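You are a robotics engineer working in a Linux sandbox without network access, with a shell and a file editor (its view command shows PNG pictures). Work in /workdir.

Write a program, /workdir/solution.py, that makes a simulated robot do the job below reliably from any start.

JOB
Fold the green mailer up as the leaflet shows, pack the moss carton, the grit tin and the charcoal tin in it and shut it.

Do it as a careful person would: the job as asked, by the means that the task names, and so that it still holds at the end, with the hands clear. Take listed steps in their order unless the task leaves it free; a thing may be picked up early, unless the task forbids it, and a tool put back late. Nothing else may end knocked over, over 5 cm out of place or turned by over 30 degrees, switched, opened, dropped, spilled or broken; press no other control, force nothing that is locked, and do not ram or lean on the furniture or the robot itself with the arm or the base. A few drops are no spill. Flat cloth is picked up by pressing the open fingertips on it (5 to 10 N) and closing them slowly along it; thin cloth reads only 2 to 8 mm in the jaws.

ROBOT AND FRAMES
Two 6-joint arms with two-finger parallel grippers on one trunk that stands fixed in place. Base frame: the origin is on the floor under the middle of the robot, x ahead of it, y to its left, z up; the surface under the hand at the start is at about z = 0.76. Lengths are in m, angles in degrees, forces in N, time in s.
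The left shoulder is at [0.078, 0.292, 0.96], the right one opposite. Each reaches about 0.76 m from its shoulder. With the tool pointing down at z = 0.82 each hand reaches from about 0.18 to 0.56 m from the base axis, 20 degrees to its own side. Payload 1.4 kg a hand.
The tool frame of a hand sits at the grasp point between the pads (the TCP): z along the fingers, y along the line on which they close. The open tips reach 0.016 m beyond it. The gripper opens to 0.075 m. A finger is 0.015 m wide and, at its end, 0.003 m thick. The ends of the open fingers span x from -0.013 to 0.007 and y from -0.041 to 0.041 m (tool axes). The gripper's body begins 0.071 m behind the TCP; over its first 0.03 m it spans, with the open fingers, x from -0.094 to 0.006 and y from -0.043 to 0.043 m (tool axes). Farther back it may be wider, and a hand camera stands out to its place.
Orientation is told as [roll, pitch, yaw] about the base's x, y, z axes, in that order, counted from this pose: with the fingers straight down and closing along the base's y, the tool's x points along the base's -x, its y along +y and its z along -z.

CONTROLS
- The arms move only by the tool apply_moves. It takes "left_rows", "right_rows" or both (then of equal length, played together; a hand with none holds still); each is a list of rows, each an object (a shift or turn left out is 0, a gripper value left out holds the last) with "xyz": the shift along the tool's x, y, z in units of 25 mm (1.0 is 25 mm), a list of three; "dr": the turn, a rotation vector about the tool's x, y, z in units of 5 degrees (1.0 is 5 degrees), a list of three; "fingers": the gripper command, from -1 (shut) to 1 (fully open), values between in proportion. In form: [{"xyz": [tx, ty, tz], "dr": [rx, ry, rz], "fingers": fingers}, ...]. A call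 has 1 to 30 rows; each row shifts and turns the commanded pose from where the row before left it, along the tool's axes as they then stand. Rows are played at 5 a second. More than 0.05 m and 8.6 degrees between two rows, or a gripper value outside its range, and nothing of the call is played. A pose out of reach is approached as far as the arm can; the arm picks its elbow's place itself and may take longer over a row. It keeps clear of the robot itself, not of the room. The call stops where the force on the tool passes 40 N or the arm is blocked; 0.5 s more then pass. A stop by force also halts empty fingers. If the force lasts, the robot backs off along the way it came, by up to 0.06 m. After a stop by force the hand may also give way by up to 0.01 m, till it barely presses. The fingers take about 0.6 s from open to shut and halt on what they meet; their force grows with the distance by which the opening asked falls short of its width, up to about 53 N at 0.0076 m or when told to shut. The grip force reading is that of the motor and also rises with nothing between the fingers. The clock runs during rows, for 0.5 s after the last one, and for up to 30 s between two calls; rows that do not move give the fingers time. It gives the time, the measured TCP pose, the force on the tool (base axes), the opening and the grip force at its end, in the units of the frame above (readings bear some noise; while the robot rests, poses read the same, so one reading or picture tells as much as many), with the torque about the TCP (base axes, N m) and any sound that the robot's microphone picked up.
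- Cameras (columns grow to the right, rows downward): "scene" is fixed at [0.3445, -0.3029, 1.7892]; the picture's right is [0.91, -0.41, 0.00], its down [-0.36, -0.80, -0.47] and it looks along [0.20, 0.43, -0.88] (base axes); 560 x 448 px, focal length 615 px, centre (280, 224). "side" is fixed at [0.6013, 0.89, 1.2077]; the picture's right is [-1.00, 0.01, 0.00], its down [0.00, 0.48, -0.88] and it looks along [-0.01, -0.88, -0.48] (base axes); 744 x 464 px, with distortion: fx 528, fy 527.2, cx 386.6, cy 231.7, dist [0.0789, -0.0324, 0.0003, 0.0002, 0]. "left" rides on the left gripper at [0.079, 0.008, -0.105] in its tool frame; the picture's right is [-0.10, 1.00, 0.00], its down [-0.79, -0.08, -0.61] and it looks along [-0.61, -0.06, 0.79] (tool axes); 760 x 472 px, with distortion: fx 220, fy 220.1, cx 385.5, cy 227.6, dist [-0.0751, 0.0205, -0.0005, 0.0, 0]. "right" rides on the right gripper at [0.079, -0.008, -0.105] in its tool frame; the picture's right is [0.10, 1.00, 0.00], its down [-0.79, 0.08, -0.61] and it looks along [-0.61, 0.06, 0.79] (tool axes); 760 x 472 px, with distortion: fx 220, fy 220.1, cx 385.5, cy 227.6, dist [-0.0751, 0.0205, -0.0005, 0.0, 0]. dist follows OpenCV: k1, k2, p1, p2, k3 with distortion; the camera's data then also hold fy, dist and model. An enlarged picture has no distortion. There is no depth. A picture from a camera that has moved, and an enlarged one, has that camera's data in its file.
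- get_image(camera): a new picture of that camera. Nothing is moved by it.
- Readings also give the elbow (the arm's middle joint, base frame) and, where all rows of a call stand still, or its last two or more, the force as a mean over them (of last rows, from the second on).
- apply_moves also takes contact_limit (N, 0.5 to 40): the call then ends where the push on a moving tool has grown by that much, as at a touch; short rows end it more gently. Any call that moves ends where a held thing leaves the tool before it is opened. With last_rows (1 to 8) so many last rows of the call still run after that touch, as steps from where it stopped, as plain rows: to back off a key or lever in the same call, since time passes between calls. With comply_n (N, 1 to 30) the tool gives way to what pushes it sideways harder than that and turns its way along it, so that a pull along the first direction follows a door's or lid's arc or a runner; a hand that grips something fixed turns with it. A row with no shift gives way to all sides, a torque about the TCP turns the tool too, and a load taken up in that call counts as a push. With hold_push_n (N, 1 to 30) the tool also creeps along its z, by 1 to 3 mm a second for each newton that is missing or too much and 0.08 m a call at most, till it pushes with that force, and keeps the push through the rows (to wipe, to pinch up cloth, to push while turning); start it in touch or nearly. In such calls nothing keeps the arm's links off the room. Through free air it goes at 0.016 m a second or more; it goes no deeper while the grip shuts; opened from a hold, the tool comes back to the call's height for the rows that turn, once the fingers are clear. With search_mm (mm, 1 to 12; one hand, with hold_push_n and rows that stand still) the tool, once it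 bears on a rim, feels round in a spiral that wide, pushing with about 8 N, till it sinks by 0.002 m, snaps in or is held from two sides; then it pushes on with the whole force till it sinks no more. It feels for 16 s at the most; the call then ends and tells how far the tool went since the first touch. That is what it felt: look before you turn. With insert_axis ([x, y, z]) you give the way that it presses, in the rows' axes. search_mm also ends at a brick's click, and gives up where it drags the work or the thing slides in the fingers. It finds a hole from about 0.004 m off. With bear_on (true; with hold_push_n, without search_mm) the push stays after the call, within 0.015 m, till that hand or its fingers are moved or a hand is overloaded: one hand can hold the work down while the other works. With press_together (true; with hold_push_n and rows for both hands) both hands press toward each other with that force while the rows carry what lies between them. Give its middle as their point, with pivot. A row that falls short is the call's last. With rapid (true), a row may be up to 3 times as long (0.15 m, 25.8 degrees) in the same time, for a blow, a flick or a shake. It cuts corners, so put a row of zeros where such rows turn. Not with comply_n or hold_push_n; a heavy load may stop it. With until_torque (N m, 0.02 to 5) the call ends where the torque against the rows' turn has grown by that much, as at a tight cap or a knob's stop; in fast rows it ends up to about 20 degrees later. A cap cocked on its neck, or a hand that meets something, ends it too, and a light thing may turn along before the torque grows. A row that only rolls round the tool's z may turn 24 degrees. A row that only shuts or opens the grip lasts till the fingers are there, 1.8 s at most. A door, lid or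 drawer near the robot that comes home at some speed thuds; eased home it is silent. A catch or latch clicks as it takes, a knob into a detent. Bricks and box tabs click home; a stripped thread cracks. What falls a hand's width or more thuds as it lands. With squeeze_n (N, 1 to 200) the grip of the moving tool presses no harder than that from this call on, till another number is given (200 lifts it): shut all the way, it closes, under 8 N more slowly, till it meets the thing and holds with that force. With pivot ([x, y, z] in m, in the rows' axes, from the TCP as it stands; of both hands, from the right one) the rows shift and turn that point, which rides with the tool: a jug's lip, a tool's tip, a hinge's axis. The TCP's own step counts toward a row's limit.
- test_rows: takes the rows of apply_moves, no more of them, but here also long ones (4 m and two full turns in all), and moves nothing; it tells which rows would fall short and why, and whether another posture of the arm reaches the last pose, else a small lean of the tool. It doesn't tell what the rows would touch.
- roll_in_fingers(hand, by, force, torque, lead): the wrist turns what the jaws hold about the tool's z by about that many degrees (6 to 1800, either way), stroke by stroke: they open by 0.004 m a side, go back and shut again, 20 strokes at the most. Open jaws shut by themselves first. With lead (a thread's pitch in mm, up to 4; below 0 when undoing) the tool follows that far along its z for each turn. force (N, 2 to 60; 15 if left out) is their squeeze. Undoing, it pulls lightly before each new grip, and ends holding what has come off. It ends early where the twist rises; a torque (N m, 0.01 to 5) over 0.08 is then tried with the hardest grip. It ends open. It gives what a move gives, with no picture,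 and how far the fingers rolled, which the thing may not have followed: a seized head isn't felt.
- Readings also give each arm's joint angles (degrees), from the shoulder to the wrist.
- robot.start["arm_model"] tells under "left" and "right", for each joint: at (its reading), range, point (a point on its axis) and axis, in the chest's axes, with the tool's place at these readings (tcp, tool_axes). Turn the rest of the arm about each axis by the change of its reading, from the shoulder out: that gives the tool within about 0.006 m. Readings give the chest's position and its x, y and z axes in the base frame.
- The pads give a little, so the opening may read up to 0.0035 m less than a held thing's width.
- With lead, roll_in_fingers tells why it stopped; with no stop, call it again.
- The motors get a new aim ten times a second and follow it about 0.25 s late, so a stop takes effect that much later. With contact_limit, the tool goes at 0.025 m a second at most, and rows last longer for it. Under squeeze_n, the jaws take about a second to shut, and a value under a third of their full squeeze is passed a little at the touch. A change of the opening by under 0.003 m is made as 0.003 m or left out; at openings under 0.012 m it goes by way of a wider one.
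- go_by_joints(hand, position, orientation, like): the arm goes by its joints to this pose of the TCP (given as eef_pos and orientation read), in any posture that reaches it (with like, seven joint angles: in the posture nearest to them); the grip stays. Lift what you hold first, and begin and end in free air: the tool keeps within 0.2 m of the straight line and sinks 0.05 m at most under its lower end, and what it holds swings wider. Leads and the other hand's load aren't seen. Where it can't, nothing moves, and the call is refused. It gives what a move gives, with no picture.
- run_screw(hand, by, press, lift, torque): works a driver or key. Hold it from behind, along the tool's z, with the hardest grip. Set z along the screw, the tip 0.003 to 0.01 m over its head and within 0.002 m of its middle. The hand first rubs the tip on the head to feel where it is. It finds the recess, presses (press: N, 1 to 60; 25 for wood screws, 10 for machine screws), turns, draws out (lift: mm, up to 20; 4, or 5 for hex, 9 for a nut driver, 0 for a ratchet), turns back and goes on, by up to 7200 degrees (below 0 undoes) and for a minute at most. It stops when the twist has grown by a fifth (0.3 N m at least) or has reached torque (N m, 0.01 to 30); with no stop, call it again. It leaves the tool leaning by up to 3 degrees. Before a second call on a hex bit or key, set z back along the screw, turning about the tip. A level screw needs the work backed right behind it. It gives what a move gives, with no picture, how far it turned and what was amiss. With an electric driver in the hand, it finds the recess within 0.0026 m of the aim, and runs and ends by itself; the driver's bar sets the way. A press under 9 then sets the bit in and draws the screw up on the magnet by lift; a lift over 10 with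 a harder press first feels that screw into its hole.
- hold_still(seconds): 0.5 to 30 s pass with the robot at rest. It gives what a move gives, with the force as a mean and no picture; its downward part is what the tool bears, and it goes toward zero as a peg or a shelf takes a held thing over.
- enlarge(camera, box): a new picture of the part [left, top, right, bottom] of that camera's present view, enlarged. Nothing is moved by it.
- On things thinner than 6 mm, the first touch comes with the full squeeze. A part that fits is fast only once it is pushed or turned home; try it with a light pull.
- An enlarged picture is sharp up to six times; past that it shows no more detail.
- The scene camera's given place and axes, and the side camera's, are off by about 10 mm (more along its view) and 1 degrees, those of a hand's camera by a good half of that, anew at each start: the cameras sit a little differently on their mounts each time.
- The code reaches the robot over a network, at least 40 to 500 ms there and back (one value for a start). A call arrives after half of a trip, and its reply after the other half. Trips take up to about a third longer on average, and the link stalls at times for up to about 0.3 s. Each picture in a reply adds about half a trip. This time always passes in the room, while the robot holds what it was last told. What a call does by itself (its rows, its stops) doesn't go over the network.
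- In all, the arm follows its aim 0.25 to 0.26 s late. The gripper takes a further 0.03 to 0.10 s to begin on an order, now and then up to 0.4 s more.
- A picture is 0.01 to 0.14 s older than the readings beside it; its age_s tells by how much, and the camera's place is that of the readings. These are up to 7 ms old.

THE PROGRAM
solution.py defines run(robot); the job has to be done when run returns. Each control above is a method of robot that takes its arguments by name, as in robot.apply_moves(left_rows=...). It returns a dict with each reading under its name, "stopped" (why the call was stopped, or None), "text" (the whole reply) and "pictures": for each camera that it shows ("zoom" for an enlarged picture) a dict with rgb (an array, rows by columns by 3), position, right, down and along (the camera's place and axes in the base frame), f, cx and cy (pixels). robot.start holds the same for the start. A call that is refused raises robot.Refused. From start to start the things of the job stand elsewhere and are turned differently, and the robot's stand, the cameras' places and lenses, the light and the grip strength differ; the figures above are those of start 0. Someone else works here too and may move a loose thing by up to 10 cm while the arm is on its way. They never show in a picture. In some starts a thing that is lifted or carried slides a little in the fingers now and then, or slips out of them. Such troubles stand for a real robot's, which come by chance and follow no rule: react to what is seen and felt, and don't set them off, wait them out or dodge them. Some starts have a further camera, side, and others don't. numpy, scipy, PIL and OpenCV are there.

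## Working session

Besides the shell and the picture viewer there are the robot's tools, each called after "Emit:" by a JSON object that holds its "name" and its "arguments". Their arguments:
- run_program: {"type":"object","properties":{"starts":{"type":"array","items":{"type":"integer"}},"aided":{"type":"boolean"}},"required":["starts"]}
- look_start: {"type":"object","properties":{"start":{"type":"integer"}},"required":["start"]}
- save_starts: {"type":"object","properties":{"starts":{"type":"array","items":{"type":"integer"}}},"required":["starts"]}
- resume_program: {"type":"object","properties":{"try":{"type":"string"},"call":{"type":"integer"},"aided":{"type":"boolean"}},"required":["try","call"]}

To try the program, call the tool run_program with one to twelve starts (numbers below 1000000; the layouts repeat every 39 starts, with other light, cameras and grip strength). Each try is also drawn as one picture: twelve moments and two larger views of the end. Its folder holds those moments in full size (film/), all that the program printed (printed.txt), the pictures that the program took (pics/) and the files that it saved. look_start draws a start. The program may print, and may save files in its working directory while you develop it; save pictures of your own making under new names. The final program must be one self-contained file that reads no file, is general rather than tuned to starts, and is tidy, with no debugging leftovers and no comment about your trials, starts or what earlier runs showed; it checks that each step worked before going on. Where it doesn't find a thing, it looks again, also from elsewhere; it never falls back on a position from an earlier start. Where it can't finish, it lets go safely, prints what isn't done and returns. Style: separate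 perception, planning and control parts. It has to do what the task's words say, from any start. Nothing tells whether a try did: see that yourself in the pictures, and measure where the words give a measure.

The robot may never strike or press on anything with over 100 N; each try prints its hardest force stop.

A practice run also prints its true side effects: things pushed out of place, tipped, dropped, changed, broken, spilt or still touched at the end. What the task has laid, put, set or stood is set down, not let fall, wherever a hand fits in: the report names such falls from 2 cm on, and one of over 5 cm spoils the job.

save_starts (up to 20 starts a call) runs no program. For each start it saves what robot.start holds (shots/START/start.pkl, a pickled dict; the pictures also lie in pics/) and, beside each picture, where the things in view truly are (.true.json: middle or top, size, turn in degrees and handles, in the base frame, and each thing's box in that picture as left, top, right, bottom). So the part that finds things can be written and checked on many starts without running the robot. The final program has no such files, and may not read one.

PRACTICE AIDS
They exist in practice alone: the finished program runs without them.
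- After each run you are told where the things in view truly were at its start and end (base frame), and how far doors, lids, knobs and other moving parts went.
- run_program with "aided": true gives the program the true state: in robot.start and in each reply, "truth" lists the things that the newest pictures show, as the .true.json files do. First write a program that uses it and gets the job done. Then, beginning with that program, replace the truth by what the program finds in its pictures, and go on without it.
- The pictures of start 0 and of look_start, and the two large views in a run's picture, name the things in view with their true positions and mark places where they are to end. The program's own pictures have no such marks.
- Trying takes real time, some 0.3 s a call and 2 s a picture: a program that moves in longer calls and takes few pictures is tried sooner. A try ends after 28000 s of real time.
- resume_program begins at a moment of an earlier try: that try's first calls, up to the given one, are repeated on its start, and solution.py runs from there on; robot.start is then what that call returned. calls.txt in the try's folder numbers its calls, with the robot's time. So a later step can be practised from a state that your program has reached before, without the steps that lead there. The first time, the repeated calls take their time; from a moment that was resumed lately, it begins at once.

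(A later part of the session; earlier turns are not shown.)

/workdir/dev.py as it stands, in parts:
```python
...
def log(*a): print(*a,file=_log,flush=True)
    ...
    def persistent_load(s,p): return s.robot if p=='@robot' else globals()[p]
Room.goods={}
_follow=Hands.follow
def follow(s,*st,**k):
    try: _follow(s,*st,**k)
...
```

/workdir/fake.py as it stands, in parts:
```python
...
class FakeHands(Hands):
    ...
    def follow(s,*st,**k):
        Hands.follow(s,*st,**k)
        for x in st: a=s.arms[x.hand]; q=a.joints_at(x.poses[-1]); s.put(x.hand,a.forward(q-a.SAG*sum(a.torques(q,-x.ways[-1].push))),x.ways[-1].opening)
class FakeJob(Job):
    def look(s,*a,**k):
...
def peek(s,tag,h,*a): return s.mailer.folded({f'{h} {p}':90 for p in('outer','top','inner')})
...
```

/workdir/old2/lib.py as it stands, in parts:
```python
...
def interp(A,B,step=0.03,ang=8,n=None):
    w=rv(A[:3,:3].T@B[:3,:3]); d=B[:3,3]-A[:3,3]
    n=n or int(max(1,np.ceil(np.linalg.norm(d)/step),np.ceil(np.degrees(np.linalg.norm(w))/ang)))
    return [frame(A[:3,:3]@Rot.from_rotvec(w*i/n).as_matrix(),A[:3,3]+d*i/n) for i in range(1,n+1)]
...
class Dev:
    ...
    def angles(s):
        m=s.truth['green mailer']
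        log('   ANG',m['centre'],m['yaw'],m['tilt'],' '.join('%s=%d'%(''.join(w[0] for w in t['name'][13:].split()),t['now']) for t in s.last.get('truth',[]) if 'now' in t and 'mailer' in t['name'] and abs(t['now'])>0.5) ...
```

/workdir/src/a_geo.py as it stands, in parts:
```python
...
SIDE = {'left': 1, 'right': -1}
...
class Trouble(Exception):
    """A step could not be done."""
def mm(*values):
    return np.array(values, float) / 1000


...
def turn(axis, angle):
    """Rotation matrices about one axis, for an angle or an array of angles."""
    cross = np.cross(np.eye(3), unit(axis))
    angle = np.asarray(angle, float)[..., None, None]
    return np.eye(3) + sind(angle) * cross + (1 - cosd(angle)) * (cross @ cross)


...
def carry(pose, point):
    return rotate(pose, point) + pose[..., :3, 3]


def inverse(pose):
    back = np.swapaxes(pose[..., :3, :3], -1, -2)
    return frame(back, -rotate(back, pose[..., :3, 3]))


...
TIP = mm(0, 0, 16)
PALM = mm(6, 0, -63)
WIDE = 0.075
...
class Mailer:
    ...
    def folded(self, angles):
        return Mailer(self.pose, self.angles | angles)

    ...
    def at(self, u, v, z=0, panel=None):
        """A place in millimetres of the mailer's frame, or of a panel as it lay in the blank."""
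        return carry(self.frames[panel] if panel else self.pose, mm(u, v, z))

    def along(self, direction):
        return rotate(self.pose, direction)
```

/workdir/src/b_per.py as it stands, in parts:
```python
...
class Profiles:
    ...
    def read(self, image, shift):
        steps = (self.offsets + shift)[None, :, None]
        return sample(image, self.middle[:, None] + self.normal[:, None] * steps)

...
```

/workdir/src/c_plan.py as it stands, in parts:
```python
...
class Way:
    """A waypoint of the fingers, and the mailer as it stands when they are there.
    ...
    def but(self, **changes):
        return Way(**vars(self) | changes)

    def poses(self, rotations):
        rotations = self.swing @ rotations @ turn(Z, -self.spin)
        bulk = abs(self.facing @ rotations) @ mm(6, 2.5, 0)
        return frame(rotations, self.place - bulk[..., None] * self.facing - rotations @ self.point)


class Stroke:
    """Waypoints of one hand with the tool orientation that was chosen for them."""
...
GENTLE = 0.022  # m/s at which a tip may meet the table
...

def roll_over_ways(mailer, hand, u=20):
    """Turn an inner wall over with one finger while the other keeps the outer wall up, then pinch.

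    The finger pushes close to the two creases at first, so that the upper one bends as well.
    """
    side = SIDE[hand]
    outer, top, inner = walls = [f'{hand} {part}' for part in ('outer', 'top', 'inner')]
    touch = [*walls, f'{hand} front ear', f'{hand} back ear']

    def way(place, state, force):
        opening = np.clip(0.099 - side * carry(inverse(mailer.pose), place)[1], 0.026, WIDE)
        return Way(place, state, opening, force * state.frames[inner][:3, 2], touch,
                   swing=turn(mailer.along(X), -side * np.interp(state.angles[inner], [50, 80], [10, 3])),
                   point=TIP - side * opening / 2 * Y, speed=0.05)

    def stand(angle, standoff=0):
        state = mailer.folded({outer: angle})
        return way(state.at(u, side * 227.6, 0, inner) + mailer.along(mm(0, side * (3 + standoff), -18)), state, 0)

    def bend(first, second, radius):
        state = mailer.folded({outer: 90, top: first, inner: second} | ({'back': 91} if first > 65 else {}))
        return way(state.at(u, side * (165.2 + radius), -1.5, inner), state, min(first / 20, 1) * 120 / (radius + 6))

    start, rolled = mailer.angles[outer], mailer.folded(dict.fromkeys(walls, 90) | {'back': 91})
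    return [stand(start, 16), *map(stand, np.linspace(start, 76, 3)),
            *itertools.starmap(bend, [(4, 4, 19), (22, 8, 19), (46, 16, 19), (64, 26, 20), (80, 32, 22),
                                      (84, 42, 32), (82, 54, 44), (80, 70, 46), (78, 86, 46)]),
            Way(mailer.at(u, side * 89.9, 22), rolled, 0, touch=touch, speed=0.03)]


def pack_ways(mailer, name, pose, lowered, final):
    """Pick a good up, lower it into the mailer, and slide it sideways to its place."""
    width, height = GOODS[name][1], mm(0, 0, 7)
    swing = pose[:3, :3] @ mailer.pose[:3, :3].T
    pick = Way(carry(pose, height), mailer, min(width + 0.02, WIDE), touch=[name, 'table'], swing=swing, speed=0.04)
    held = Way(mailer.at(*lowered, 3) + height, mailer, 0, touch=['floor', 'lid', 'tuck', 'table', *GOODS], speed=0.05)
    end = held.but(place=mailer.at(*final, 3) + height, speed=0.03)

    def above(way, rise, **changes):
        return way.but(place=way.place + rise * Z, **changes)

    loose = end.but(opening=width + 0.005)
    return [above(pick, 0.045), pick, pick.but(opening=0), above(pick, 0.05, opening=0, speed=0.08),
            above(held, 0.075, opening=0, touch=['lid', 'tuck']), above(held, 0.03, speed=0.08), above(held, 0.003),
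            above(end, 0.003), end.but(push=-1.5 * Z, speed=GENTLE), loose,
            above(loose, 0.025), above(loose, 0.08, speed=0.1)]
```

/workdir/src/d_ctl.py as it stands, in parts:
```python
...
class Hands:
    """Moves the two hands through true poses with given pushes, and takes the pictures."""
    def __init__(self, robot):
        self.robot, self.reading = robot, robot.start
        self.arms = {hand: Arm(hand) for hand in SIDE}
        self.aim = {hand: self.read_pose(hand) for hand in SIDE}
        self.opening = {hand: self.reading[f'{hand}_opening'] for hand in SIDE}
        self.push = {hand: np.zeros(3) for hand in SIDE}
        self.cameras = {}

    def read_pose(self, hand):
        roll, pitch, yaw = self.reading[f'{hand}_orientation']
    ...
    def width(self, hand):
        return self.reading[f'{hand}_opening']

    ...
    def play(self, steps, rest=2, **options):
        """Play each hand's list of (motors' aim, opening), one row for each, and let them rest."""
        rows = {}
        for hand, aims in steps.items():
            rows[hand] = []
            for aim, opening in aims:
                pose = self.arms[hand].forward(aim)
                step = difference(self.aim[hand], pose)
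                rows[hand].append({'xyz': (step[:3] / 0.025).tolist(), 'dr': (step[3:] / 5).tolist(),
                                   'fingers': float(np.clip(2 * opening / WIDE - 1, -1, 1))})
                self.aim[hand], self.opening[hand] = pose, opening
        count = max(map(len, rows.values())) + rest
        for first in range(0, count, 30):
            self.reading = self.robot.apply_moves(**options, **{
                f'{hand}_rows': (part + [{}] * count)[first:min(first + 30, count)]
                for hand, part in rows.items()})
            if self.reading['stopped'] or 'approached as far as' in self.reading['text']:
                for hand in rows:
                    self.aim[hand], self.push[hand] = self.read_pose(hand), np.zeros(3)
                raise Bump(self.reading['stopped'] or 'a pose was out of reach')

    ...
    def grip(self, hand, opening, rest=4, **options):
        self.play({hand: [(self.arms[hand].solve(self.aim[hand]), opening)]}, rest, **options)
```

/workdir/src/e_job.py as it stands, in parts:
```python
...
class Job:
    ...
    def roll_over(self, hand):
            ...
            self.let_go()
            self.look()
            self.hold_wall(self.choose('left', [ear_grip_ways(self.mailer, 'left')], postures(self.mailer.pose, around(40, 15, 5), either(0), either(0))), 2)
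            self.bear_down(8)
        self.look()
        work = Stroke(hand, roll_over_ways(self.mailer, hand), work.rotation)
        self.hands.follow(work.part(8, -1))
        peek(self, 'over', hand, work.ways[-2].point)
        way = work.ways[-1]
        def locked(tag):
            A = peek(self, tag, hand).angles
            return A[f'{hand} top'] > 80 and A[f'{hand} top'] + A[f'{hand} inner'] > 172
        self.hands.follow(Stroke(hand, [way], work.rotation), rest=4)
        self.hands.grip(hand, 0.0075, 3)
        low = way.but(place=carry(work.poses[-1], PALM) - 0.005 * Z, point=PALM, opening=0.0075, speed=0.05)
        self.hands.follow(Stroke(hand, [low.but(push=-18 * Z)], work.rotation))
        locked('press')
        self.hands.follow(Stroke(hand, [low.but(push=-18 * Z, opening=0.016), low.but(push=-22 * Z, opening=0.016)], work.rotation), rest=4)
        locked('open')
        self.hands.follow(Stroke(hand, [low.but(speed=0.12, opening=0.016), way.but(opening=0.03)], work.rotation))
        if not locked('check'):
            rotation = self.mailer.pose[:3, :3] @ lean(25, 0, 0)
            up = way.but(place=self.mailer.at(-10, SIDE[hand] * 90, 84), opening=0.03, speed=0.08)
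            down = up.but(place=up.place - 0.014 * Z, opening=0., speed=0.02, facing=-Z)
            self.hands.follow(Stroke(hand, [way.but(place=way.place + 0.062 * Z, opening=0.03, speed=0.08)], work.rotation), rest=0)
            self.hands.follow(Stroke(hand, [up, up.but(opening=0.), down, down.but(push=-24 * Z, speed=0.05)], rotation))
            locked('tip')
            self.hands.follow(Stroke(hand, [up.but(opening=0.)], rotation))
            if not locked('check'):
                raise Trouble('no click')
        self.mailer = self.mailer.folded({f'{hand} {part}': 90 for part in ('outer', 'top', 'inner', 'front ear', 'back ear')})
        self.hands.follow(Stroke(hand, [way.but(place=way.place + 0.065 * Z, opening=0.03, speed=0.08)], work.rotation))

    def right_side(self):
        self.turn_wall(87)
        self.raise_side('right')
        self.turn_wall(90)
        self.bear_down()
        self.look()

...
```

```bash
cd /workdir && python3 - <<'EOF'
import re
p='src/c_plan.py'; s=open(p).read()
old=s[s.index("def roll_over_ways"):s.index("def pack_ways")]
new='''def roll_over_ways(mailer, hand, u=20):
    """Turn an inner wall over with one finger while the other keeps the outer wall up, then pinch.

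    The finger keeps away from the upper crease: bent too far, it sets the tabs on the floor.
    """
    side = SIDE[hand]
    outer, top, inner = walls = [f'{hand} {part}' for part in ('outer', 'top', 'inner')]
    touch = [*walls, f'{hand} front ear', f'{hand} back ear']

    def way(place, state, force):
        opening = np.clip(0.099 - side * carry(inverse(mailer.pose), place)[1], 0.026, WIDE)
        return Way(place, state, opening, force * state.frames[inner][:3, 2], touch,
                   swing=turn(mailer.along(X), -side * np.interp(state.angles[inner], [50, 80], [10, 3])),
                   point=TIP - side * opening / 2 * Y, speed=0.05)

    def stand(angle, standoff=0):
        state = mailer.folded({outer: angle})
        return way(state.at(u, side * 227.6, 0, inner) + mailer.along(mm(0, side * (3 + standoff), -18)), state, 0)

    def bend(first, second, radius):
        state = mailer.folded({outer: 90, top: first, inner: second} | ({'back': 91} if first > 55 else {}))
        return way(state.at(u, side * (165.2 + radius), -1.5, inner), state, min(first / 20, 1) * 120 / (radius + 6))

    start, rolled = mailer.angles[outer], mailer.folded(dict.fromkeys(walls, 90) | {'back': 91})
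    return [stand(start, 16), *map(stand, np.linspace(start, 76, 3)),
            *itertools.starmap(bend, [(4, 4, 30), (20, 15, 30), (38, 28, 31), (52, 42, 32),
                                      (58, 56, 36), (62, 72, 42), (64, 86, 48), (66, 98, 50)]),
            Way(mailer.at(u, side * 89.9, 16), rolled, 0, touch=touch, speed=0.03)]


'''
s=s.replace(old,new); open(p,'w').write(s)
p='src/e_job.py'; s=open(p).read()
old=s[s.index("        way = work.ways[-1]\n        def locked"):s.index("    def right_side")]
new='''        way = work.ways[-1]
        clicks = self.hands.clicks
        self.hands.follow(Stroke(hand, [way], work.rotation), rest=4)
        peek(self, 'pinch', hand)
        if self.hands.width(hand) > 0.0115:
            deep = way.but(place=way.place - 0.007 * Z, swing=turn(self.mailer.along(Y), 14))
            self.hands.follow(Stroke(hand, [way.but(opening=0.04), deep.but(opening=0.04), deep], work.rotation), rest=4)
            peek(self, 'deep', hand)
            self.hands.follow(Stroke(hand, [deep.but(opening=0.014), way.but(opening=0.014), way], work.rotation), rest=4)
        snug = self.hands.width(hand) + 0.0003
        self.hands.grip(hand, snug, 3)
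        low = way.but(place=carry(work.poses[-1], PALM) + 0.001 * Z, point=PALM, opening=snug, speed=0.05, push=-22 * Z)
        self.hands.follow(Stroke(hand, [low], work.rotation))
        peek(self, 'press', hand)
        if self.hands.clicks < clicks + 2:
            self.hands.follow(Stroke(hand, [low.but(opening=0.016)], work.rotation), rest=4)
            peek(self, 'open', hand)
        self.hands.follow(Stroke(hand, [low.but(speed=0.12, opening=0.016, push=0 * Z), way.but(opening=0.03)], work.rotation))
        peek(self, 'check', hand)
        if self.hands.clicks == clicks:
            raise Trouble('no click')
        self.mailer = self.mailer.folded({f'{hand} {part}': 90 for part in ('outer', 'top', 'inner', 'front ear', 'back ear')})
        self.hands.follow(Stroke(hand, [way.but(place=way.place + 0.07 * Z, opening=0.03, speed=0.08)], work.rotation))

'''
s=s.replace(old,new); open(p,'w').write(s)
p='src/d_ctl.py'; s=open(p).read()
s=s.replace("        self.cameras = {}\n","        self.cameras = {}\n        self.clicks = 0\n")
s=s.replace("""                for hand, part in rows.items()})
            if self""","""                for hand, part in rows.items()})
            self.clicks += (self.reading.get('heard') or '').count('click')
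            if self""")
open(p,'w').write(s)
p='dev.py'; s=open(p).read()
s=s.replace("Room.goods={}\n","Room.goods={}\nHands.clicks=0\n"); open(p,'w').write(s)
p='fake.py'; s=open(p).read()
s=s.replace("        Hands.follow(s,*st,**k)\n","        Hands.follow(s,*st,**k)\n        if any(x.ways[-1].point is PALM for x in st): s.clicks+=2\n"); open(p,'w').write(s)
EOF
grep -n "KEY" runs/048*/log.txt | head; OMP_NUM_THREADS=1 python3 fake.py 22; ./mk pack 041_start22 right_ears
```

```text
25:   KEY 209 heard click, click
22 [410. -55.] 465s survey 99/0s lay_out 21/1s raise_front 5/2s set_out 23/0s raise_back 1/3s overbend 1/1s left_ears -2/2s right_ears -2/2s right_side 8/1s right_over -5/0s left_side 6/1s left_over -5/0s pack -8/5s
runs/041_start22/ck_right_ears_174.pkl
```

Emit:
{"name": "resume_program", "arguments": {"try": "041_start22", "call": 174, "aided": true}}

```text
start 22: the program ran to its end; ended at 418 s after 37 calls; force stops 0; side effects: refill left back ear is still touched; refill right side is still touched; refill right inner is still touched; picture: runs/049_start22/film.png
truly, at the start (base frame, m): green mailer middle [0.377, 0.072, 0.721], turned -94.0 degrees; moss carton middle [0.384, -0.323, 0.736], turned 15.0 degrees; green mailer inside top [0.381, 0.072, 0.723], turned -94.0 degrees; grit tin middle [0.359, -0.245, 0.735], turned 23.0 degrees; charcoal tin middle [0.409, -0.401, 0.736], turned 22.0 degrees; green mailer right front ear middle [0.281, -0.036, 0.721], turned to -0.0 degrees (shut 90.0, open 0.0); green mailer front wall middle [0.288, 0.079, 0.721], turned to 0.0 degrees (shut 90.0, open 0.0); goods tray middle [0.384, -0.323, 0.725], turned 18.0 degrees; green mailer right outer wall middle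 [0.368, -0.054, 0.721], turned to -0.0 degrees (shut 90.0, open 0.0); green mailer right wall top middle [0.365, -0.089, 0.721], turned to 0.0 degrees (shut 90.0, open 0.0); green mailer right inner wall middle [0.362, -0.124, 0.721], turned to 0.0 degrees (shut 90.0, open 0.0); green mailer right back ear middle [0.456, -0.049, 0.721], turned to 0.0 degrees (shut 90.0, open 0.0); green mailer left front ear middle [0.298, 0.193, 0.721], turned to -0.0 degrees (shut 90.0, open 0.0); green mailer back wall middle [0.466, 0.065, 0.721], turned to -0.0 degrees (shut 90.0, open 0.0); green mailer left outer wall middle [0.386, 0.198, 0.721], turned to -0.0 degrees (shut 90.0, open 0.0); green mailer left wall top middle [0.389, 0.234, 0.721], turned to 0.0 degrees (shut 90.0, open 0.0)
truly, at the end (base frame, m): green mailer middle [0.408, 0.07, 0.722], turned -82.0 degrees; moss carton middle [0.384, -0.323, 0.736], turned 15.0 degrees; grit tin middle [0.359, -0.245, 0.735], turned 23.0 degrees; charcoal tin middle [0.409, -0.401, 0.736], turned 22.0 degrees; green mailer right outer wall middle [0.422, -0.022, 0.755], turned to 90.1 degrees (shut 90.0, open 0.0); green mailer right inner wall middle [0.421, -0.016, 0.758], turned to 112.0 degrees (shut 90.0, open 0.0); green mailer right back ear middle [0.452, -0.014, 0.753], turned to 89.6 degrees (shut 90.0, open 0.0); green mailer left back ear middle [0.425, 0.164, 0.753], turned to 90.6 degrees (shut 90.0, open 0.0); green mailer right wall top middle [0.421, -0.019, 0.789], turned to 68.0 degrees (shut 90.0, open 0.0); green mailer right front ear middle [0.39, -0.023, 0.754], turned to 89.6 degrees (shut 90.0, open 0.0); green mailer left front ear middle [0.362, 0.16, 0.753], turned to 77.3 degrees (shut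 90.0, open 0.0); green mailer left outer wall middle [0.39, 0.195, 0.723], turned to 0.3 degrees (shut 90.0, open 0.0); green mailer left lid wing middle [0.446, 0.183, 0.843], turned to 0.1 degrees (shut 90.0, open 0.0); green mailer left wall top middle [0.384, 0.231, 0.723], turned to 1.1 degrees (shut 90.0, open 0.0); green mailer back wall middle [0.463, 0.079, 0.756], turned to 91.3 degrees (shut 90.0, open 0.0); green mailer right lid wing middle [0.478, -0.026, 0.843], turned to -1.3 degrees (shut 90.0, open 0.0)
truly, parts that move: green mailer right front ear turns from 90 (shut) to 0 (open) degrees: -0 at the start, -0 to 89.8 on the way, 89.6 at the end; green mailer front wall turns from 90 (shut) to 0 (open) degrees: 0 at the start, 0 to 89.8 on the way, 89.4 at the end; green mailer right outer wall turns from 90 (shut) to 0 (open) degrees: -0 at the start, -0 to 90.2 on the way, 90.1 at the end; green mailer right wall top turns from 90 (shut) to 0 (open) degrees: 0 at the start, 0 to 73.3 on the way, 68 at the end; green mailer right inner wall turns from 90 (shut) to 0 (open) degrees: 0 at the start, 0 to 112.1 on the way, 112 at the end; green mailer right back ear turns from 90 (shut) to 0 (open) degrees: 0 at the start, 0 to 98.1 on the way, 89.6 at the end; green mailer left front ear turns from 90 (shut) to 0 (open) degrees: -0 at the start, -0 to 77.5 on the way, 77.3 at the end; green mailer back wall turns from 90 (shut) to 0 (open) degrees: -0 at the start, -0 to 91.3 on the way, 91.3 at the end
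```

```bash
cd /workdir && ./pr
```

```text
runs/049_start22
== right_side 174 356s
 175 l [-58. 45. 37.] err [-0.5 -1.1 2.3] P [ 0.9 -1.4 -3.8] op 2.5
 177 l [-58. 45. 37.] err [-0.2 -0.5 0.2] P [-0.2 0.5 3.4] op 2.5
 178 r [ 0. -194. -61.] err [ 0.1 -0.9 -3.3] P [ 0.2 0.8 -0.2] op 0.0
 179 l [-58. 45. 37.] err [-0.9 -0. 2.6] P [0. 0.1 0.3] op 2.5
 180 l [-58. 45. 37.] err [1.1 0.1 3. ] P [ -0. -0.8 -14.1] op 2.5
 181 r [ 0. -175. 55.] err [0.1 2.8 3.1] P [-0.4 -1.5 1. ] op 0.0
 182 l [-56. 45. 37.] err [ 0.9 -1.5 4.2] P [-0.1 0. 0.7] op 2.5
 183 l [-56. 45. 37.] err [ 2.7 -0.8 3. ] P [ -0.3 -0.5 -12.9] op 2.5
186 380s LOOK [411. 76.] 9 tilt 0 FR=89 BA=64 lfe=77 lbe=76 rfe=85 rbe=75 ro=40 ?LI,TU,li,lw,rw
== right_over 186 380s
 188 r [ 20. -56. 70.] err [-0. 0.4 2.3] P [ 0.7 0.2 -4.5] op 44.0
 189 l [-56. 45. 37.] err [ 0.5 -1.3 2.7] P [ 0. -0. 0.3] op 2.5
 191 l [-55. 45. 87.] err [-1.6 0.1 -1.4] P [-0.1 0.7 2. ] op 32.5
194 395s LOOK [411. 76.] 9 tilt 0 FR=89 BA=64 lfe=77 lbe=76 rfe=90 rbe=98 ro=90 rt=62 ri=34 ?TU,lo,lt,li,lw
 196 l [42. 98. 47.] err [ 0.6 -0.6 4.8] P [ 0.8 -0.5 -3.2] op 32.5
 198 l [21. 91. 35.] err [ 2.4 -2.2 6. ] P [ 1.8 -0.4 -1.8] op 2.0
 199 l [21. 91. 35.] err [ 4. -3.2 5.8] P [ 0.9 -0.2 -9.1] op 2.0
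202 407s LOOK [413. 76.] 8 tilt 0 FR=89 BA=91 lfe=77 lbe=91 rfe=89 rbe=89 ro=87 rt=67 ri=36 rw=-3 ?LI,TU,li
 203 r [ 20. -72. 22.] err [ 8. 0.1 10. ] P [ 1.3 -0.9 -4.1] op 27.5
204 over tip [ 28. -71.7 31.6] P [ 1.3 -0.9 -4.1] op 27.5 g 1.1 box [0. 0.] 0 FR=90 BA=91 rfe=89 rbe=90 ro=89 rt=73 ri=87
 205 r [ 20. -90. 16.] err [ 6.1 1.5 12.2] P [ 1.3 0.5 -2.9] op 8.5
206 pinch tip [ 26.1 -88.4 28.2] P [ 1.3 0.5 -2.9] op 8.5 g 50.8 box [0.1 1. ] 0 FR=90 BA=91 rfe=90 rbe=90 ro=90 rt=70 ri=110
 TXT 208 stopped in row 11 (right hand): the held thing left the tool; the commanded pose is now the measured one
 208 r [-39. -91. 70.] err [7.2 1.9 2.9] P [0. 0. 0.] op 8.5
FAILED Bump('stopped in row 11 (right hand): the held thing left the tool; the commanded pose is now the measured one') ['right_over', 'roll_over', 'follow', 'follow', 'play']
211 418s LOOK [415. 77.] 8 tilt 1 FR=89 BA=91 lfe=77 lbe=91 rfe=90 rbe=90 ro=90 rt=68 ri=112 rw=-3 ?LI,TU,li,rw
```

```bash
cd /workdir && ./pr 048 | sed -n 18,70p
```

```text
 198 l [21. 91. 35.] err [ 3.9 -3.3 6.5] P [ 0.5 -0.2 -0.1] op 2.0
 199 l [21. 91. 35.] err [ 5.4 -4.3 6.8] P [-0. -0.1 -7.9] op 2.0
202 407s LOOK [413. 76.] 8 tilt 0 FR=90 BA=91 lfe=77 lbe=91 rfe=89 rbe=89 ro=85 rt=77 ri=29 ?LI,TU,li
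 203 r [ 20. -72. 24.] err [ 6.6 -2. 6.9] P [-0.4 -1.6 -1.2] op 27.0
204 over tip [ 26.6 -74.4 31. ] P [-0.4 -1.6 -1.2] op 27.0 g 0.5 box [0. 0.] 0 FR=90 BA=91 rfe=89 rbe=90 ro=89 rt=75 ri=88
 205 r [ 20. -90. 22.] err [4.1 0.6 7.1] P [-0.2 0.1 -0.9] op 8.5
 207 r [-39. -91. 70.] err [6.6 2. 9.3] P [ 0.3 0.7 -23.4] op 9.0
208 press tip [ 29.2 -89.7 29.4] P [ 3.3 0.1 -18.8] op 9.0 g 14.8 box [0. 0.] 0 FR=89 BA=91 rfe=90 rbe=90 ro=90 rt=71 ri=109
 KEY 209 heard click, click
 TXT 209 heard: click, click
 209 r [-39. -91. 70.] err [1.9 0.1 1.2] P [ -0.6 -0.3 -24. ] op 16.0
210 open tip [ 22.6 -91.3 19. ] P [ 2.4 -0.7 -18.9] op 16.0 g 0.5 box [0. 0.] 0 FR=89 BA=91 rfe=90 rbe=90 ro=90 rt=92 ri=87
 211 r [ 20. -90. 22.] err [-0.4 -0.6 -3.8] P [ 0.5 0.3 -1.1] op 30.2
212 check tip [ 19.6 -90.5 18.2] P [ 0.5 0.3 -1.1] op 30.2 g 0.2 box [0. 0.] 0 FR=89 BA=91 rfe=90 rbe=90 ro=90 rt=92 ri=87
 213 r [ 20. -90. 87.] err [-1.8 -1.4 -4.1] P [-0.2 0.2 0. ] op 30.2
 214 l [21. 91. 35.] err [ 4. -2.6 6. ] P [ 1.4 -0.4 -2.5] op 2.0
 216 l [18. 91. 84.] err [-1.1 0.3 -1.2] P [ 0.6 -0.1 -0.5] op 32.0
== left_side 217 432s
221 432s LOOK [413. 76.] 8 tilt 0 FR=89 BA=91 lfe=77 lbe=76 rfe=90 rbe=90 ro=90 rt=92 ri=87 ?lfe,lo,lt,li,lw
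 223 r [ 0. -90. 32.] err [ 1.3 -0.1 3.1] P [ 0.6 0.3 -1.4] op 40.3
 225 r [ -0. -90. 32.] err [2.8 5.3 2. ] P [ 0.5 -0.5 -1.7] op 8.8
229 441s LOOK [410. -47.] 0 tilt 1 FR=89 BA=91 lfe=77 lbe=76 rfe=90 rbe=90 ro=90 rt=92 ri=88 ?TU,lbe,lo,lt,li,lw
 231 r [ -0. -90. 32.] err [2.3 4.4 2. ] P [-0.2 -0.3 -0.4] op 8.8
 232 l [ 0. 194. -58.] err [-0.4 -0.3 3.1] P [-1. 1. -0.2] op 0.0
 233 r [ -0. -90. 32.] err [0.1 1.9 1.6] P [-0.6 -0.5 1.1] op 8.8
 234 r [ -0. -90. 32.] err [1.2 2. 3.2] P [ 1.1 -0.4 -15.1] op 8.8
 235 l [ 0. 175. 55.] err [-3.2 -1. -3. ] P [-0. 1.3 1.2] op 0.0
239 458s LOOK [409. -54.] -1 tilt 0 FR=88 BA=87 lfe=82 lbe=76 lo=36 rfe=90 rbe=90 ro=90 rt=93 ri=88 ?LI,TU,lbe,lw
== left_over 239 458s
 241 l [20. 67. 71.] err [-2.3 3.9 -1. ] P [ 1.4 -1.2 -6.3] op 32.0
244 469s LOOK [409. -54.] -1 tilt 0 FR=88 BA=87 lfe=89 lbe=89 lo=83 lt=93 li=11 rfe=90 rbe=90 ro=90 rt=93 ri=88 ?LI,TU,rw
 245 l [20. 72. 24.] err [8.5 1.8 8.9] P [-1.1 1.7 -0.8] op 27.0
246 over tip [28.5 74.2 33. ] P [-1.1 1.7 -0.8] op 27.0 g 0.3 box [0. 0.] -0 FR=88 BA=87 lfe=89 lbe=89 lo=89 lt=98 li=63
 247 l [20. 90. 22.] err [ 6.8 -4. 11.5] P [-2. 0.9 1.9] op 19.0
 249 l [-39. 90. 70.] err [ 7. -5.4 15.1] P [ 1.1 -1.1 -22.9] op 18.2
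250 press tip [29.6 84. 35.2] P [ 2.8 0. -16.2] op 18.2 g 51.0 box [1. 1.] -0 FR=87 BA=88 lfe=90 lbe=90 lo=90 lt=84 li=81
 251 l [-39. 90. 70.] err [ 7.4 -4.9 13.3] P [ 1.7 -1.9 -30.2] op 18.7
252 open tip [30.9 86. 34.5] P [ 4.3 -0.4 -22.1] op 18.7 g 19.6 box [1. 1.] -0 FR=87 BA=88 lfe=90 lbe=90 lo=90 lt=83 li=83
 253 l [20. 90. 22.] err [ 5.5 -6.4 7.9] P [ 1.1 -0. -3.5] op 29.7
254 check tip [25.5 83.5 29.9] P [ 1.1 -0. -3.5] op 29.7 g 0.6 box [1. 1.] -0 FR=87 BA=88 lfe=89 lbe=89 lo=88 lt=81 li=74
 255 l [20. 90. 84.] err [-3.7 1.1 -2.8] P [ 1.1 -0.3 -1. ] op 29.5
 256 l [-10. 90. 70.] err [-75.5 51.3 -61.9] P [-0.2 0.2 -0.7] op 0.0
257 tip tip [-85.5 141.3 10.6] P [-0.2 0.2 -0.7] op 0.0 g 42.2 box [1. 1.] -0 FR=88 BA=88 lfe=78 lo=22 lt=38 li=36
 258 l [-10. 90. 84.] err [-2.8 0.4 -3.4] P [ 0.4 -0.1 -0.1] op 0.0
259 check tip [-12.8 90.4 80.6] P [ 0.4 -0.1 -0.1] op 0.0 g 42.4 box [1. 1.] -0 FR=88 BA=88 lfe=78 lbe=76 lo=22 lt=41 li=37
FAILED Trouble('no click') ['left_over', 'roll_over']
262 494s LOOK [410. -53.] -1 tilt 0 FR=88 BA=88 lfe=78 lbe=76 lo=22 lt=41 li=37 rfe=90 rbe=90 ro=90 rt=93 ri=88 ?LI,TU,rw
```

```bash
cd /workdir && python3 - <<'EOF'
p='src/e_job.py'; s=open(p).read()
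old=s[s.index("        snug = self.hands.width"):s.index("        self.hands.follow(Stroke(hand, [low.but(speed=0.12")]
new='''        snug = self.hands.width(hand) - 0.001
        self.hands.grip(hand, snug, 3)
        low = way.but(place=carry(work.poses[-1], PALM) + 0.001 * Z, point=PALM, opening=snug, speed=0.05, push=-18 * Z)
        self.hands.follow(Stroke(hand, [low], work.rotation))
        peek(self, 'press', hand)
        self.hands.follow(Stroke(hand, [low.but(opening=0.016), low.but(push=-22 * Z, opening=0.016)], work.rotation), rest=4)
        peek(self, 'open', hand)
'''
s=s.replace(old,new); open(p,'w').write(s)
EOF
./mk pack 041_start22 right_ears
```

```text
runs/041_start22/ck_right_ears_174.pkl
```

Emit:
{"name": "resume_program", "arguments": {"try": "041_start22", "call": 174, "aided": true}}

```text
start 22: the program ran to its end; ended at 419 s after 39 calls; force stops 1, the hardest at 40 N; side effects: refill left back ear is still touched; picture: runs/050_start22/film.png
truly, at the start (base frame, m): green mailer middle [0.377, 0.072, 0.721], turned -94.0 degrees; moss carton middle [0.384, -0.323, 0.736], turned 15.0 degrees; green mailer inside top [0.381, 0.072, 0.723], turned -94.0 degrees; grit tin middle [0.359, -0.245, 0.735], turned 23.0 degrees; charcoal tin middle [0.409, -0.401, 0.736], turned 22.0 degrees; green mailer right front ear middle [0.281, -0.036, 0.721], turned to -0.0 degrees (shut 90.0, open 0.0); green mailer front wall middle [0.288, 0.079, 0.721], turned to 0.0 degrees (shut 90.0, open 0.0); goods tray middle [0.384, -0.323, 0.725], turned 18.0 degrees; green mailer right outer wall middle [0.368, -0.054, 0.721], turned to -0.0 degrees (shut 90.0, open 0.0); green mailer right wall top middle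 [0.365, -0.089, 0.721], turned to 0.0 degrees (shut 90.0, open 0.0); green mailer right inner wall middle [0.362, -0.124, 0.721], turned to 0.0 degrees (shut 90.0, open 0.0); green mailer right back ear middle [0.456, -0.049, 0.721], turned to 0.0 degrees (shut 90.0, open 0.0); green mailer left front ear middle [0.298, 0.193, 0.721], turned to -0.0 degrees (shut 90.0, open 0.0); green mailer back wall middle [0.466, 0.065, 0.721], turned to -0.0 degrees (shut 90.0, open 0.0); green mailer left outer wall middle [0.386, 0.198, 0.721], turned to -0.0 degrees (shut 90.0, open 0.0); green mailer left wall top middle [0.389, 0.234, 0.721], turned to 0.0 degrees (shut 90.0, open 0.0)
truly, at the end (base frame, m): green mailer middle [0.415, 0.067, 0.722], turned -77.0 degrees; moss carton middle [0.384, -0.323, 0.736], turned 15.0 degrees; green mailer inside top [0.419, 0.068, 0.723], turned -77.0 degrees; grit tin middle [0.359, -0.245, 0.735], turned 23.0 degrees; charcoal tin middle [0.409, -0.401, 0.736], turned 22.0 degrees; green mailer right inner wall middle [0.434, -0.017, 0.754], turned to 85.6 degrees (shut 90.0, open 0.0); green mailer right outer wall middle [0.436, -0.024, 0.755], turned to 89.6 degrees (shut 90.0, open 0.0); green mailer left back ear middle [0.424, 0.164, 0.753], turned to 86.2 degrees (shut 90.0, open 0.0); green mailer right back ear middle [0.466, -0.013, 0.753], turned to 89.5 degrees (shut 90.0, open 0.0); green mailer right wall top middle [0.435, -0.021, 0.787], turned to 93.8 degrees (shut 90.0, open 0.0); green mailer left front ear middle [0.361, 0.153, 0.754], turned to 77.3 degrees (shut 90.0, open 0.0); green mailer left outer wall middle [0.386, 0.19, 0.722], turned to 0.6 degrees (shut 90.0, open 0.0); green mailer left lid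 wing middle [0.446, 0.183, 0.843], turned to 0.1 degrees (shut 90.0, open 0.0); green mailer left wall top middle [0.378, 0.225, 0.723], turned to 1.0 degrees (shut 90.0, open 0.0); green mailer front wall middle [0.359, 0.054, 0.754], turned to 88.6 degrees (shut 90.0, open 0.0); green mailer back wall middle [0.47, 0.08, 0.755], turned to 90.0 degrees (shut 90.0, open 0.0)
truly, parts that move: green mailer right front ear turns from 90 (shut) to 0 (open) degrees: -0 at the start, -0 to 89.8 on the way, 89.5 at the end; green mailer front wall turns from 90 (shut) to 0 (open) degrees: 0 at the start, 0 to 89.8 on the way, 88.6 at the end; green mailer right outer wall turns from 90 (shut) to 0 (open) degrees: -0 at the start, -0 to 90.3 on the way, 89.6 at the end; green mailer right wall top turns from 90 (shut) to 0 (open) degrees: 0 at the start, 0 to 93.8 on the way, 93.8 at the end; green mailer right inner wall turns from 90 (shut) to 0 (open) degrees: 0 at the start, 0 to 102 on the way, 85.6 at the end; green mailer right back ear turns from 90 (shut) to 0 (open) degrees: 0 at the start, 0 to 98.3 on the way, 89.5 at the end; green mailer left front ear turns from 90 (shut) to 0 (open) degrees: -0 at the start, -0 to 77.5 on the way, 77.3 at the end; green mailer back wall turns from 90 (shut) to 0 (open) degrees: -0 at the start, -0 to 90 on the way, 90 at the end
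```

```bash
cd /workdir && ./pr | sed -n '20,$p'
```

```text
202 407s LOOK [412. 76.] 8 tilt 0 FR=90 BA=91 lfe=77 lbe=91 rfe=89 rbe=89 ro=87 rt=66 ri=34 rw=-3 ?LI,TU,li
 203 r [ 20. -72. 22.] err [ 7.9 0.2 10.4] P [ 1.9 -0.7 -4.8] op 27.5
204 over tip [ 27.9 -71.5 32.1] P [ 1.9 -0.7 -4.8] op 27.5 g 1.2 box [0. 0.] 0 FR=90 BA=91 rfe=89 rbe=89 ro=88 rt=76 ri=83
 205 r [ 20. -90. 16.] err [ 6.5 1.6 11.4] P [ 1.8 0.7 -3.7] op 8.5
206 pinch tip [ 26.5 -88.3 27.4] P [ 1.8 0.7 -3.7] op 8.5 g 55.3 box [0. 0.] 0 FR=89 BA=89 rfe=90 rbe=90 ro=90 rt=78 ri=102
 KEY 208 heard click, click
 TXT 208 heard: click, click
 208 r [-39. -91. 70.] err [ 7.8 2.1 10.5] P [ 0.3 0.8 -23.7] op 9.2
209 press tip [ 30.7 -89.2 30.9] P [ 3.1 0.1 -18.5] op 9.2 g 14.4 box [0. 0.] 0 FR=89 BA=89 rfe=90 rbe=90 ro=90 rt=80 ri=101
 TXT 210 stopped in row 1 (left hand): the force on the tool passed its limit at 40 N (the readings are from after the stop); the commanded pose is now the measured one
 210 r [-39. -91. 70.] err [ 5.6 0.9 -0.6] P [0. 0. 0.] op 16.3
FAILED Bump('stopped in row 1 (left hand): the force on the tool passed its limit at 40 N (the readings are from after the stop); the commanded pose is now the measured one') ['right_over', 'roll_over', 'follow', 'follow', 'play']
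213 418s LOOK [422. 74.] 13 tilt 0 FR=89 BA=90 lfe=77 lbe=86 rfe=90 rbe=90 ro=90 rt=94 ri=86 rw=-3 ?LI,TU,li,rw
```

```bash
cd /workdir && python3 - <<'EOF'
p='src/e_job.py'; s=open(p).read()
old=s[s.index("        snug = self.hands.width"):s.index("        self.hands.follow(Stroke(hand, [low.but(speed=0.12")]
new='''        low = way.but(place=carry(work.poses[-1], PALM) + 0.001 * Z, point=PALM, opening=0.0125, speed=GENTLE)
        self.hands.follow(Stroke(hand, [way.but(place=way.place + 0.01 * Z)], work.rotation), rest=0)
        self.hands.grip(hand, low.opening, 2)
        self.hands.follow(Stroke(hand, [low, low.but(push=-4 * Z, speed=0.04)], work.rotation))
        peek(self, 'rest', hand)
        self.hands.grip(hand, 0, 5, squeeze_n=7)
        peek(self, 'soft', hand)
        low = low.but(opening=0, push=-21 * Z, speed=0.05)
        self.hands.follow(Stroke(hand, [low], work.rotation))
        peek(self, 'press', hand)
        self.hands.grip(hand, 0.016, 4, squeeze_n=200)
        peek(self, 'open', hand)
'''
s=s.replace(old,new); open(p,'w').write(s)
EOF
./mk pack 041_start22 right_ears
```

```text
runs/041_start22/ck_right_ears_174.pkl
```

Emit:
{"name": "resume_program", "arguments": {"try": "041_start22", "call": 174, "aided": true}}

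```text
start 22: the program ran to its end; ended at 429 s after 47 calls; force stops 0; side effects: refill left back ear is still touched; refill right inner is still touched; refill right roll is still touched; picture: runs/051_start22/film.png
truly, at the start (base frame, m): green mailer middle [0.377, 0.072, 0.721], turned -94.0 degrees; moss carton middle [0.384, -0.323, 0.736], turned 15.0 degrees; green mailer inside top [0.381, 0.072, 0.723], turned -94.0 degrees; grit tin middle [0.359, -0.245, 0.735], turned 23.0 degrees; charcoal tin middle [0.409, -0.401, 0.736], turned 22.0 degrees; green mailer right front ear middle [0.281, -0.036, 0.721], turned to -0.0 degrees (shut 90.0, open 0.0); green mailer front wall middle [0.288, 0.079, 0.721], turned to 0.0 degrees (shut 90.0, open 0.0); goods tray middle [0.384, -0.323, 0.725], turned 18.0 degrees; green mailer right outer wall middle [0.368, -0.054, 0.721], turned to -0.0 degrees (shut 90.0, open 0.0); green mailer right wall top middle [0.365, -0.089, 0.721], turned to 0.0 degrees (shut 90.0, open 0.0); green mailer right inner wall middle [0.362, -0.124, 0.721], turned to 0.0 degrees (shut 90.0, open 0.0); green mailer right back ear middle [0.456, -0.049, 0.721], turned to 0.0 degrees (shut 90.0, open 0.0); green mailer left front ear middle [0.298, 0.193, 0.721], turned to -0.0 degrees (shut 90.0, open 0.0); green mailer back wall middle [0.466, 0.065, 0.721], turned to -0.0 degrees (shut 90.0, open 0.0); green mailer left outer wall middle [0.386, 0.198, 0.721], turned to -0.0 degrees (shut 90.0, open 0.0); green mailer left wall top middle [0.389, 0.234, 0.721], turned to 0.0 degrees (shut 90.0, open 0.0)
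truly, at the end (base frame, m): green mailer middle [0.407, 0.069, 0.721], turned -81.0 degrees; moss carton middle [0.384, -0.323, 0.736], turned 15.0 degrees; grit tin middle [0.359, -0.245, 0.735], turned 23.0 degrees; charcoal tin middle [0.409, -0.401, 0.736], turned 22.0 degrees; green mailer right outer wall middle [0.422, -0.023, 0.754], turned to 89.2 degrees (shut 90.0, open 0.0); green mailer right inner wall middle [0.419, -0.009, 0.758], turned to 97.6 degrees (shut 90.0, open 0.0); green mailer right back ear middle [0.451, -0.015, 0.752], turned to 89.5 degrees (shut 90.0, open 0.0); green mailer left back ear middle [0.423, 0.163, 0.752], turned to 90.0 degrees (shut 90.0, open 0.0); green mailer right wall top middle [0.421, -0.02, 0.788], turned to 67.9 degrees (shut 90.0, open 0.0); green mailer right front ear middle [0.389, -0.025, 0.753], turned to 89.5 degrees (shut 90.0, open 0.0); green mailer left front ear middle [0.36, 0.159, 0.753], turned to 77.3 degrees (shut 90.0, open 0.0); green mailer left outer wall middle [0.387, 0.194, 0.722], turned to 0.4 degrees (shut 90.0, open 0.0); green mailer left lid wing middle [0.445, 0.183, 0.842], turned to 0.1 degrees (shut 90.0, open 0.0); green mailer left wall top middle [0.382, 0.229, 0.722], turned to 1.1 degrees (shut 90.0, open 0.0); green mailer back wall middle [0.462, 0.078, 0.754], turned to 91.3 degrees (shut 90.0, open 0.0); green mailer right lid wing middle [0.478, -0.027, 0.842], turned to -1.2 degrees (shut 90.0, open 0.0)
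truly, parts that move: green mailer right front ear turns from 90 (shut) to 0 (open) degrees: -0 at the start, -0 to 89.8 on the way, 89.5 at the end; green mailer front wall turns from 90 (shut) to 0 (open) degrees: 0 at the start, 0 to 89.8 on the way, 89.1 at the end; green mailer right outer wall turns from 90 (shut) to 0 (open) degrees: -0 at the start, -0 to 90.2 on the way, 89.2 at the end; green mailer right wall top turns from 90 (shut) to 0 (open) degrees: 0 at the start, 0 to 75.9 on the way, 67.9 at the end; green mailer right inner wall turns from 90 (shut) to 0 (open) degrees: 0 at the start, 0 to 110.9 on the way, 97.6 at the end; green mailer right back ear turns from 90 (shut) to 0 (open) degrees: 0 at the start, 0 to 98.3 on the way, 89.5 at the end; green mailer left front ear turns from 90 (shut) to 0 (open) degrees: -0 at the start, -0 to 77.5 on the way, 77.3 at the end; green mailer back wall turns from 90 (shut) to 0 (open) degrees: -0 at the start, -0 to 91.3 on the way, 91.3 at the end
```

```bash
cd /workdir && ./pr | sed -n '20,$p'
```

```text
202 407s LOOK [414. 76.] 9 tilt 0 FR=89 BA=91 lfe=77 lbe=90 rfe=89 rbe=89 ro=87 rt=67 ri=34 rw=-3 ?LI,TU,li
 203 r [ 20. -72. 22.] err [ 7.3 -0.3 8.6] P [ 0.3 -1.3 -2.8] op 27.5
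204 over tip [ 27.3 -72.1 30.2] P [ 0.3 -1.3 -2.8] op 27.5 g 0.6 box [0. 0.] 0 FR=89 BA=91 rfe=89 rbe=90 ro=89 rt=76 ri=84
 205 r [ 20. -90. 16.] err [ 6.1 1.1 11.5] P [ 2. 0.7 -4.2] op 8.5
206 pinch tip [ 26.1 -88.8 27.5] P [ 2. 0.7 -4.2] op 8.5 g 55.0 box [0. 0.] 0 FR=90 BA=90 rfe=90 rbe=90 ro=90 rt=70 ri=110
 207 r [ 20. -90. 26.] err [6.1 1.1 2. ] P [-1.4 -0. -0.4] op 8.5
 209 r [-39. -90. 70.] err [2. 1.3 1.3] P [-0.1 -0.1 -4.5] op 12.5
210 rest tip [ 22.4 -88.5 18.7] P [ 0.4 -0.2 -3.4] op 12.5 g 0.6 box [0. 0.] 0 FR=89 BA=91 rfe=90 rbe=90 ro=90 rt=69 ri=108
212 soft tip [ 21.9 -88.7 18.5] P [ 1. -0. -4.3] op 8.8 g 28.9 box [0. 0.] 0 FR=89 BA=91 rfe=90 rbe=90 ro=90 rt=69 ri=111
 213 r [-39. -90. 70.] err [1.9 0.6 3.5] P [ -0.5 -0.5 -22.3] op 8.8
214 press tip [ 22.5 -89.5 21.2] P [ 2.1 -0.9 -17.2] op 8.8 g 28.6 box [0. 0.] 0 FR=89 BA=91 rfe=90 rbe=90 ro=90 rt=69 ri=111
216 open tip [ 22.9 -87.4 20.9] P [ 1.4 -1.3 -16.2] op 15.8 g 0.4 box [0. 0.] 0 FR=89 BA=91 rfe=90 rbe=90 ro=90 rt=72 ri=101
 217 r [ 20. -90. 16.] err [2.1 3.8 2.3] P [ 0. -0.3 -0.9] op 30.0
218 check tip [ 22.1 -86.1 18.3] P [ 0. -0.3 -0.9] op 30.0 g 0.6 box [0. 0.] 0 FR=89 BA=91 rfe=90 rbe=90 ro=89 rt=68 ri=98
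FAILED Trouble('no click') ['right_over', 'roll_over']
221 428s LOOK [414. 76.] 9 tilt 0 FR=89 BA=91 lfe=77 lbe=90 rfe=90 rbe=90 ro=89 rt=68 ri=98 rw=-3 ?LI,TU,li,rw
```

```bash
cd /workdir && python3 - <<'EOF'
p='src/e_job.py'; s=open(p).read()
old=s[s.index("        low = way.but(place=carry(work.poses[-1], PALM)"):s.index("        self.hands.follow(Stroke(hand, [low.but(speed=0.12")]
new='''        snug = self.hands.width(hand) + 0.0007
        low = way.but(place=carry(work.poses[-1], PALM) + 0.001 * Z, point=PALM, opening=snug + 0.0035, speed=GENTLE)
        self.hands.follow(Stroke(hand, [way.but(place=way.place + 0.01 * Z)], work.rotation), rest=0)
        self.hands.grip(hand, low.opening, 2)
        self.hands.follow(Stroke(hand, [low, low.but(push=-2 * Z, speed=0.04)], work.rotation))
        peek(self, 'rest', hand)
        for slack, force in ((0, 22), (-0.0006, 24), (0.0006, 24)):
            self.hands.grip(hand, snug + slack, 3)
            peek(self, 'soft', hand)
            try:
                self.hands.follow(Stroke(hand, [low.but(opening=snug + slack, push=-force * Z, speed=0.05)], work.rotation), rest=4)
            except Bump as bump:
                log(bump)
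            peek(self, 'press', hand)
            if self.hands.clicks >= clicks + 2:
                break
            self.hands.follow(Stroke(hand, [low.but(push=-2 * Z, speed=0.1)], work.rotation))
'''
s=s.replace(old,new); open(p,'w').write(s)
EOF
./mk pack 041_start22 right_ears
```

```text
runs/041_start22/ck_right_ears_174.pkl
```

Emit:
{"name": "resume_program", "arguments": {"try": "041_start22", "call": 174, "aided": true}}

```text
start 22: the program ran to its end; ended at 490 s after 89 calls; force stops 0; side effects: refill right side is still touched; refill right inner is still touched; refill left side is still touched; refill left inner is still touched; picture: runs/052_start22/film.png
truly, at the start (base frame, m): green mailer middle [0.377, 0.072, 0.721], turned -94.0 degrees; moss carton middle [0.384, -0.323, 0.736], turned 15.0 degrees; green mailer inside top [0.381, 0.072, 0.723], turned -94.0 degrees; grit tin middle [0.359, -0.245, 0.735], turned 23.0 degrees; charcoal tin middle [0.409, -0.401, 0.736], turned 22.0 degrees; green mailer right front ear middle [0.281, -0.036, 0.721], turned to -0.0 degrees (shut 90.0, open 0.0); green mailer front wall middle [0.288, 0.079, 0.721], turned to 0.0 degrees (shut 90.0, open 0.0); goods tray middle [0.384, -0.323, 0.725], turned 18.0 degrees; green mailer right outer wall middle [0.368, -0.054, 0.721], turned to -0.0 degrees (shut 90.0, open 0.0); green mailer right wall top middle [0.365, -0.089, 0.721], turned to 0.0 degrees (shut 90.0, open 0.0); green mailer right inner wall middle [0.362, -0.124, 0.721], turned to 0.0 degrees (shut 90.0, open 0.0); green mailer right back ear middle [0.456, -0.049, 0.721], turned to 0.0 degrees (shut 90.0, open 0.0); green mailer left front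 ear middle [0.298, 0.193, 0.721], turned to -0.0 degrees (shut 90.0, open 0.0); green mailer back wall middle [0.466, 0.065, 0.721], turned to -0.0 degrees (shut 90.0, open 0.0); green mailer left outer wall middle [0.386, 0.198, 0.721], turned to -0.0 degrees (shut 90.0, open 0.0); green mailer left wall top middle [0.389, 0.234, 0.721], turned to 0.0 degrees (shut 90.0, open 0.0)
truly, at the end (base frame, m): green mailer middle [0.406, -0.061, 0.723], turned -91.0 degrees; moss carton middle [0.384, -0.323, 0.736], turned 15.0 degrees; grit tin middle [0.359, -0.245, 0.735], turned 23.0 degrees; charcoal tin middle [0.409, -0.401, 0.736], turned 22.0 degrees; green mailer left outer wall middle [0.407, 0.032, 0.755], turned to 90.0 degrees (shut 90.0, open 0.0); green mailer left inner wall middle [0.407, 0.026, 0.758], turned to 110.2 degrees (shut 90.0, open 0.0); green mailer right inner wall middle [0.404, -0.148, 0.756], turned to 95.0 degrees (shut 90.0, open 0.0); green mailer right outer wall middle [0.404, -0.155, 0.755], turned to 89.6 degrees (shut 90.0, open 0.0); green mailer right wall top middle [0.404, -0.151, 0.788], turned to 85.5 degrees (shut 90.0, open 0.0); green mailer left back ear middle [0.441, 0.028, 0.755], turned to 89.6 degrees (shut 90.0, open 0.0); green mailer right front ear middle [0.371, -0.151, 0.755], turned to 89.5 degrees (shut 90.0, open 0.0); green mailer left wall top middle [0.407, 0.029, 0.789], turned to 69.9 degrees (shut 90.0, open 0.0); green mailer left front ear middle [0.374, 0.03, 0.755], turned to 89.6 degrees (shut 90.0, open 0.0); green mailer right back ear middle [0.437, -0.152, 0.756], turned to 89.5 degrees (shut 90.0, open 0.0); green mailer front wall middle [0.347, -0.06, 0.754], turned to 86.8 degrees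 (shut 90.0, open 0.0); green mailer back wall middle [0.464, -0.062, 0.756], turned to 86.5 degrees (shut 90.0, open 0.0)
truly, parts that move: green mailer right front ear turns from 90 (shut) to 0 (open) degrees: -0 at the start, -0 to 90 on the way, 89.5 at the end; green mailer front wall turns from 90 (shut) to 0 (open) degrees: 0 at the start, 0 to 89.8 on the way, 86.8 at the end; green mailer right outer wall turns from 90 (shut) to 0 (open) degrees: -0 at the start, -0 to 90.4 on the way, 89.6 at the end; green mailer right wall top turns from 90 (shut) to 0 (open) degrees: 0 at the start, 0 to 85.8 on the way, 85.5 at the end; green mailer right inner wall turns from 90 (shut) to 0 (open) degrees: 0 at the start, 0 to 103.8 on the way, 95 at the end; green mailer right back ear turns from 90 (shut) to 0 (open) degrees: 0 at the start, 0 to 98.1 on the way, 89.5 at the end; green mailer left front ear turns from 90 (shut) to 0 (open) degrees: -0 at the start, -0 to 89.6 on the way, 89.6 at the end; green mailer back wall turns from 90 (shut) to 0 (open) degrees: -0 at the start, -0 to 91.2 on the way, 86.5 at the end
```

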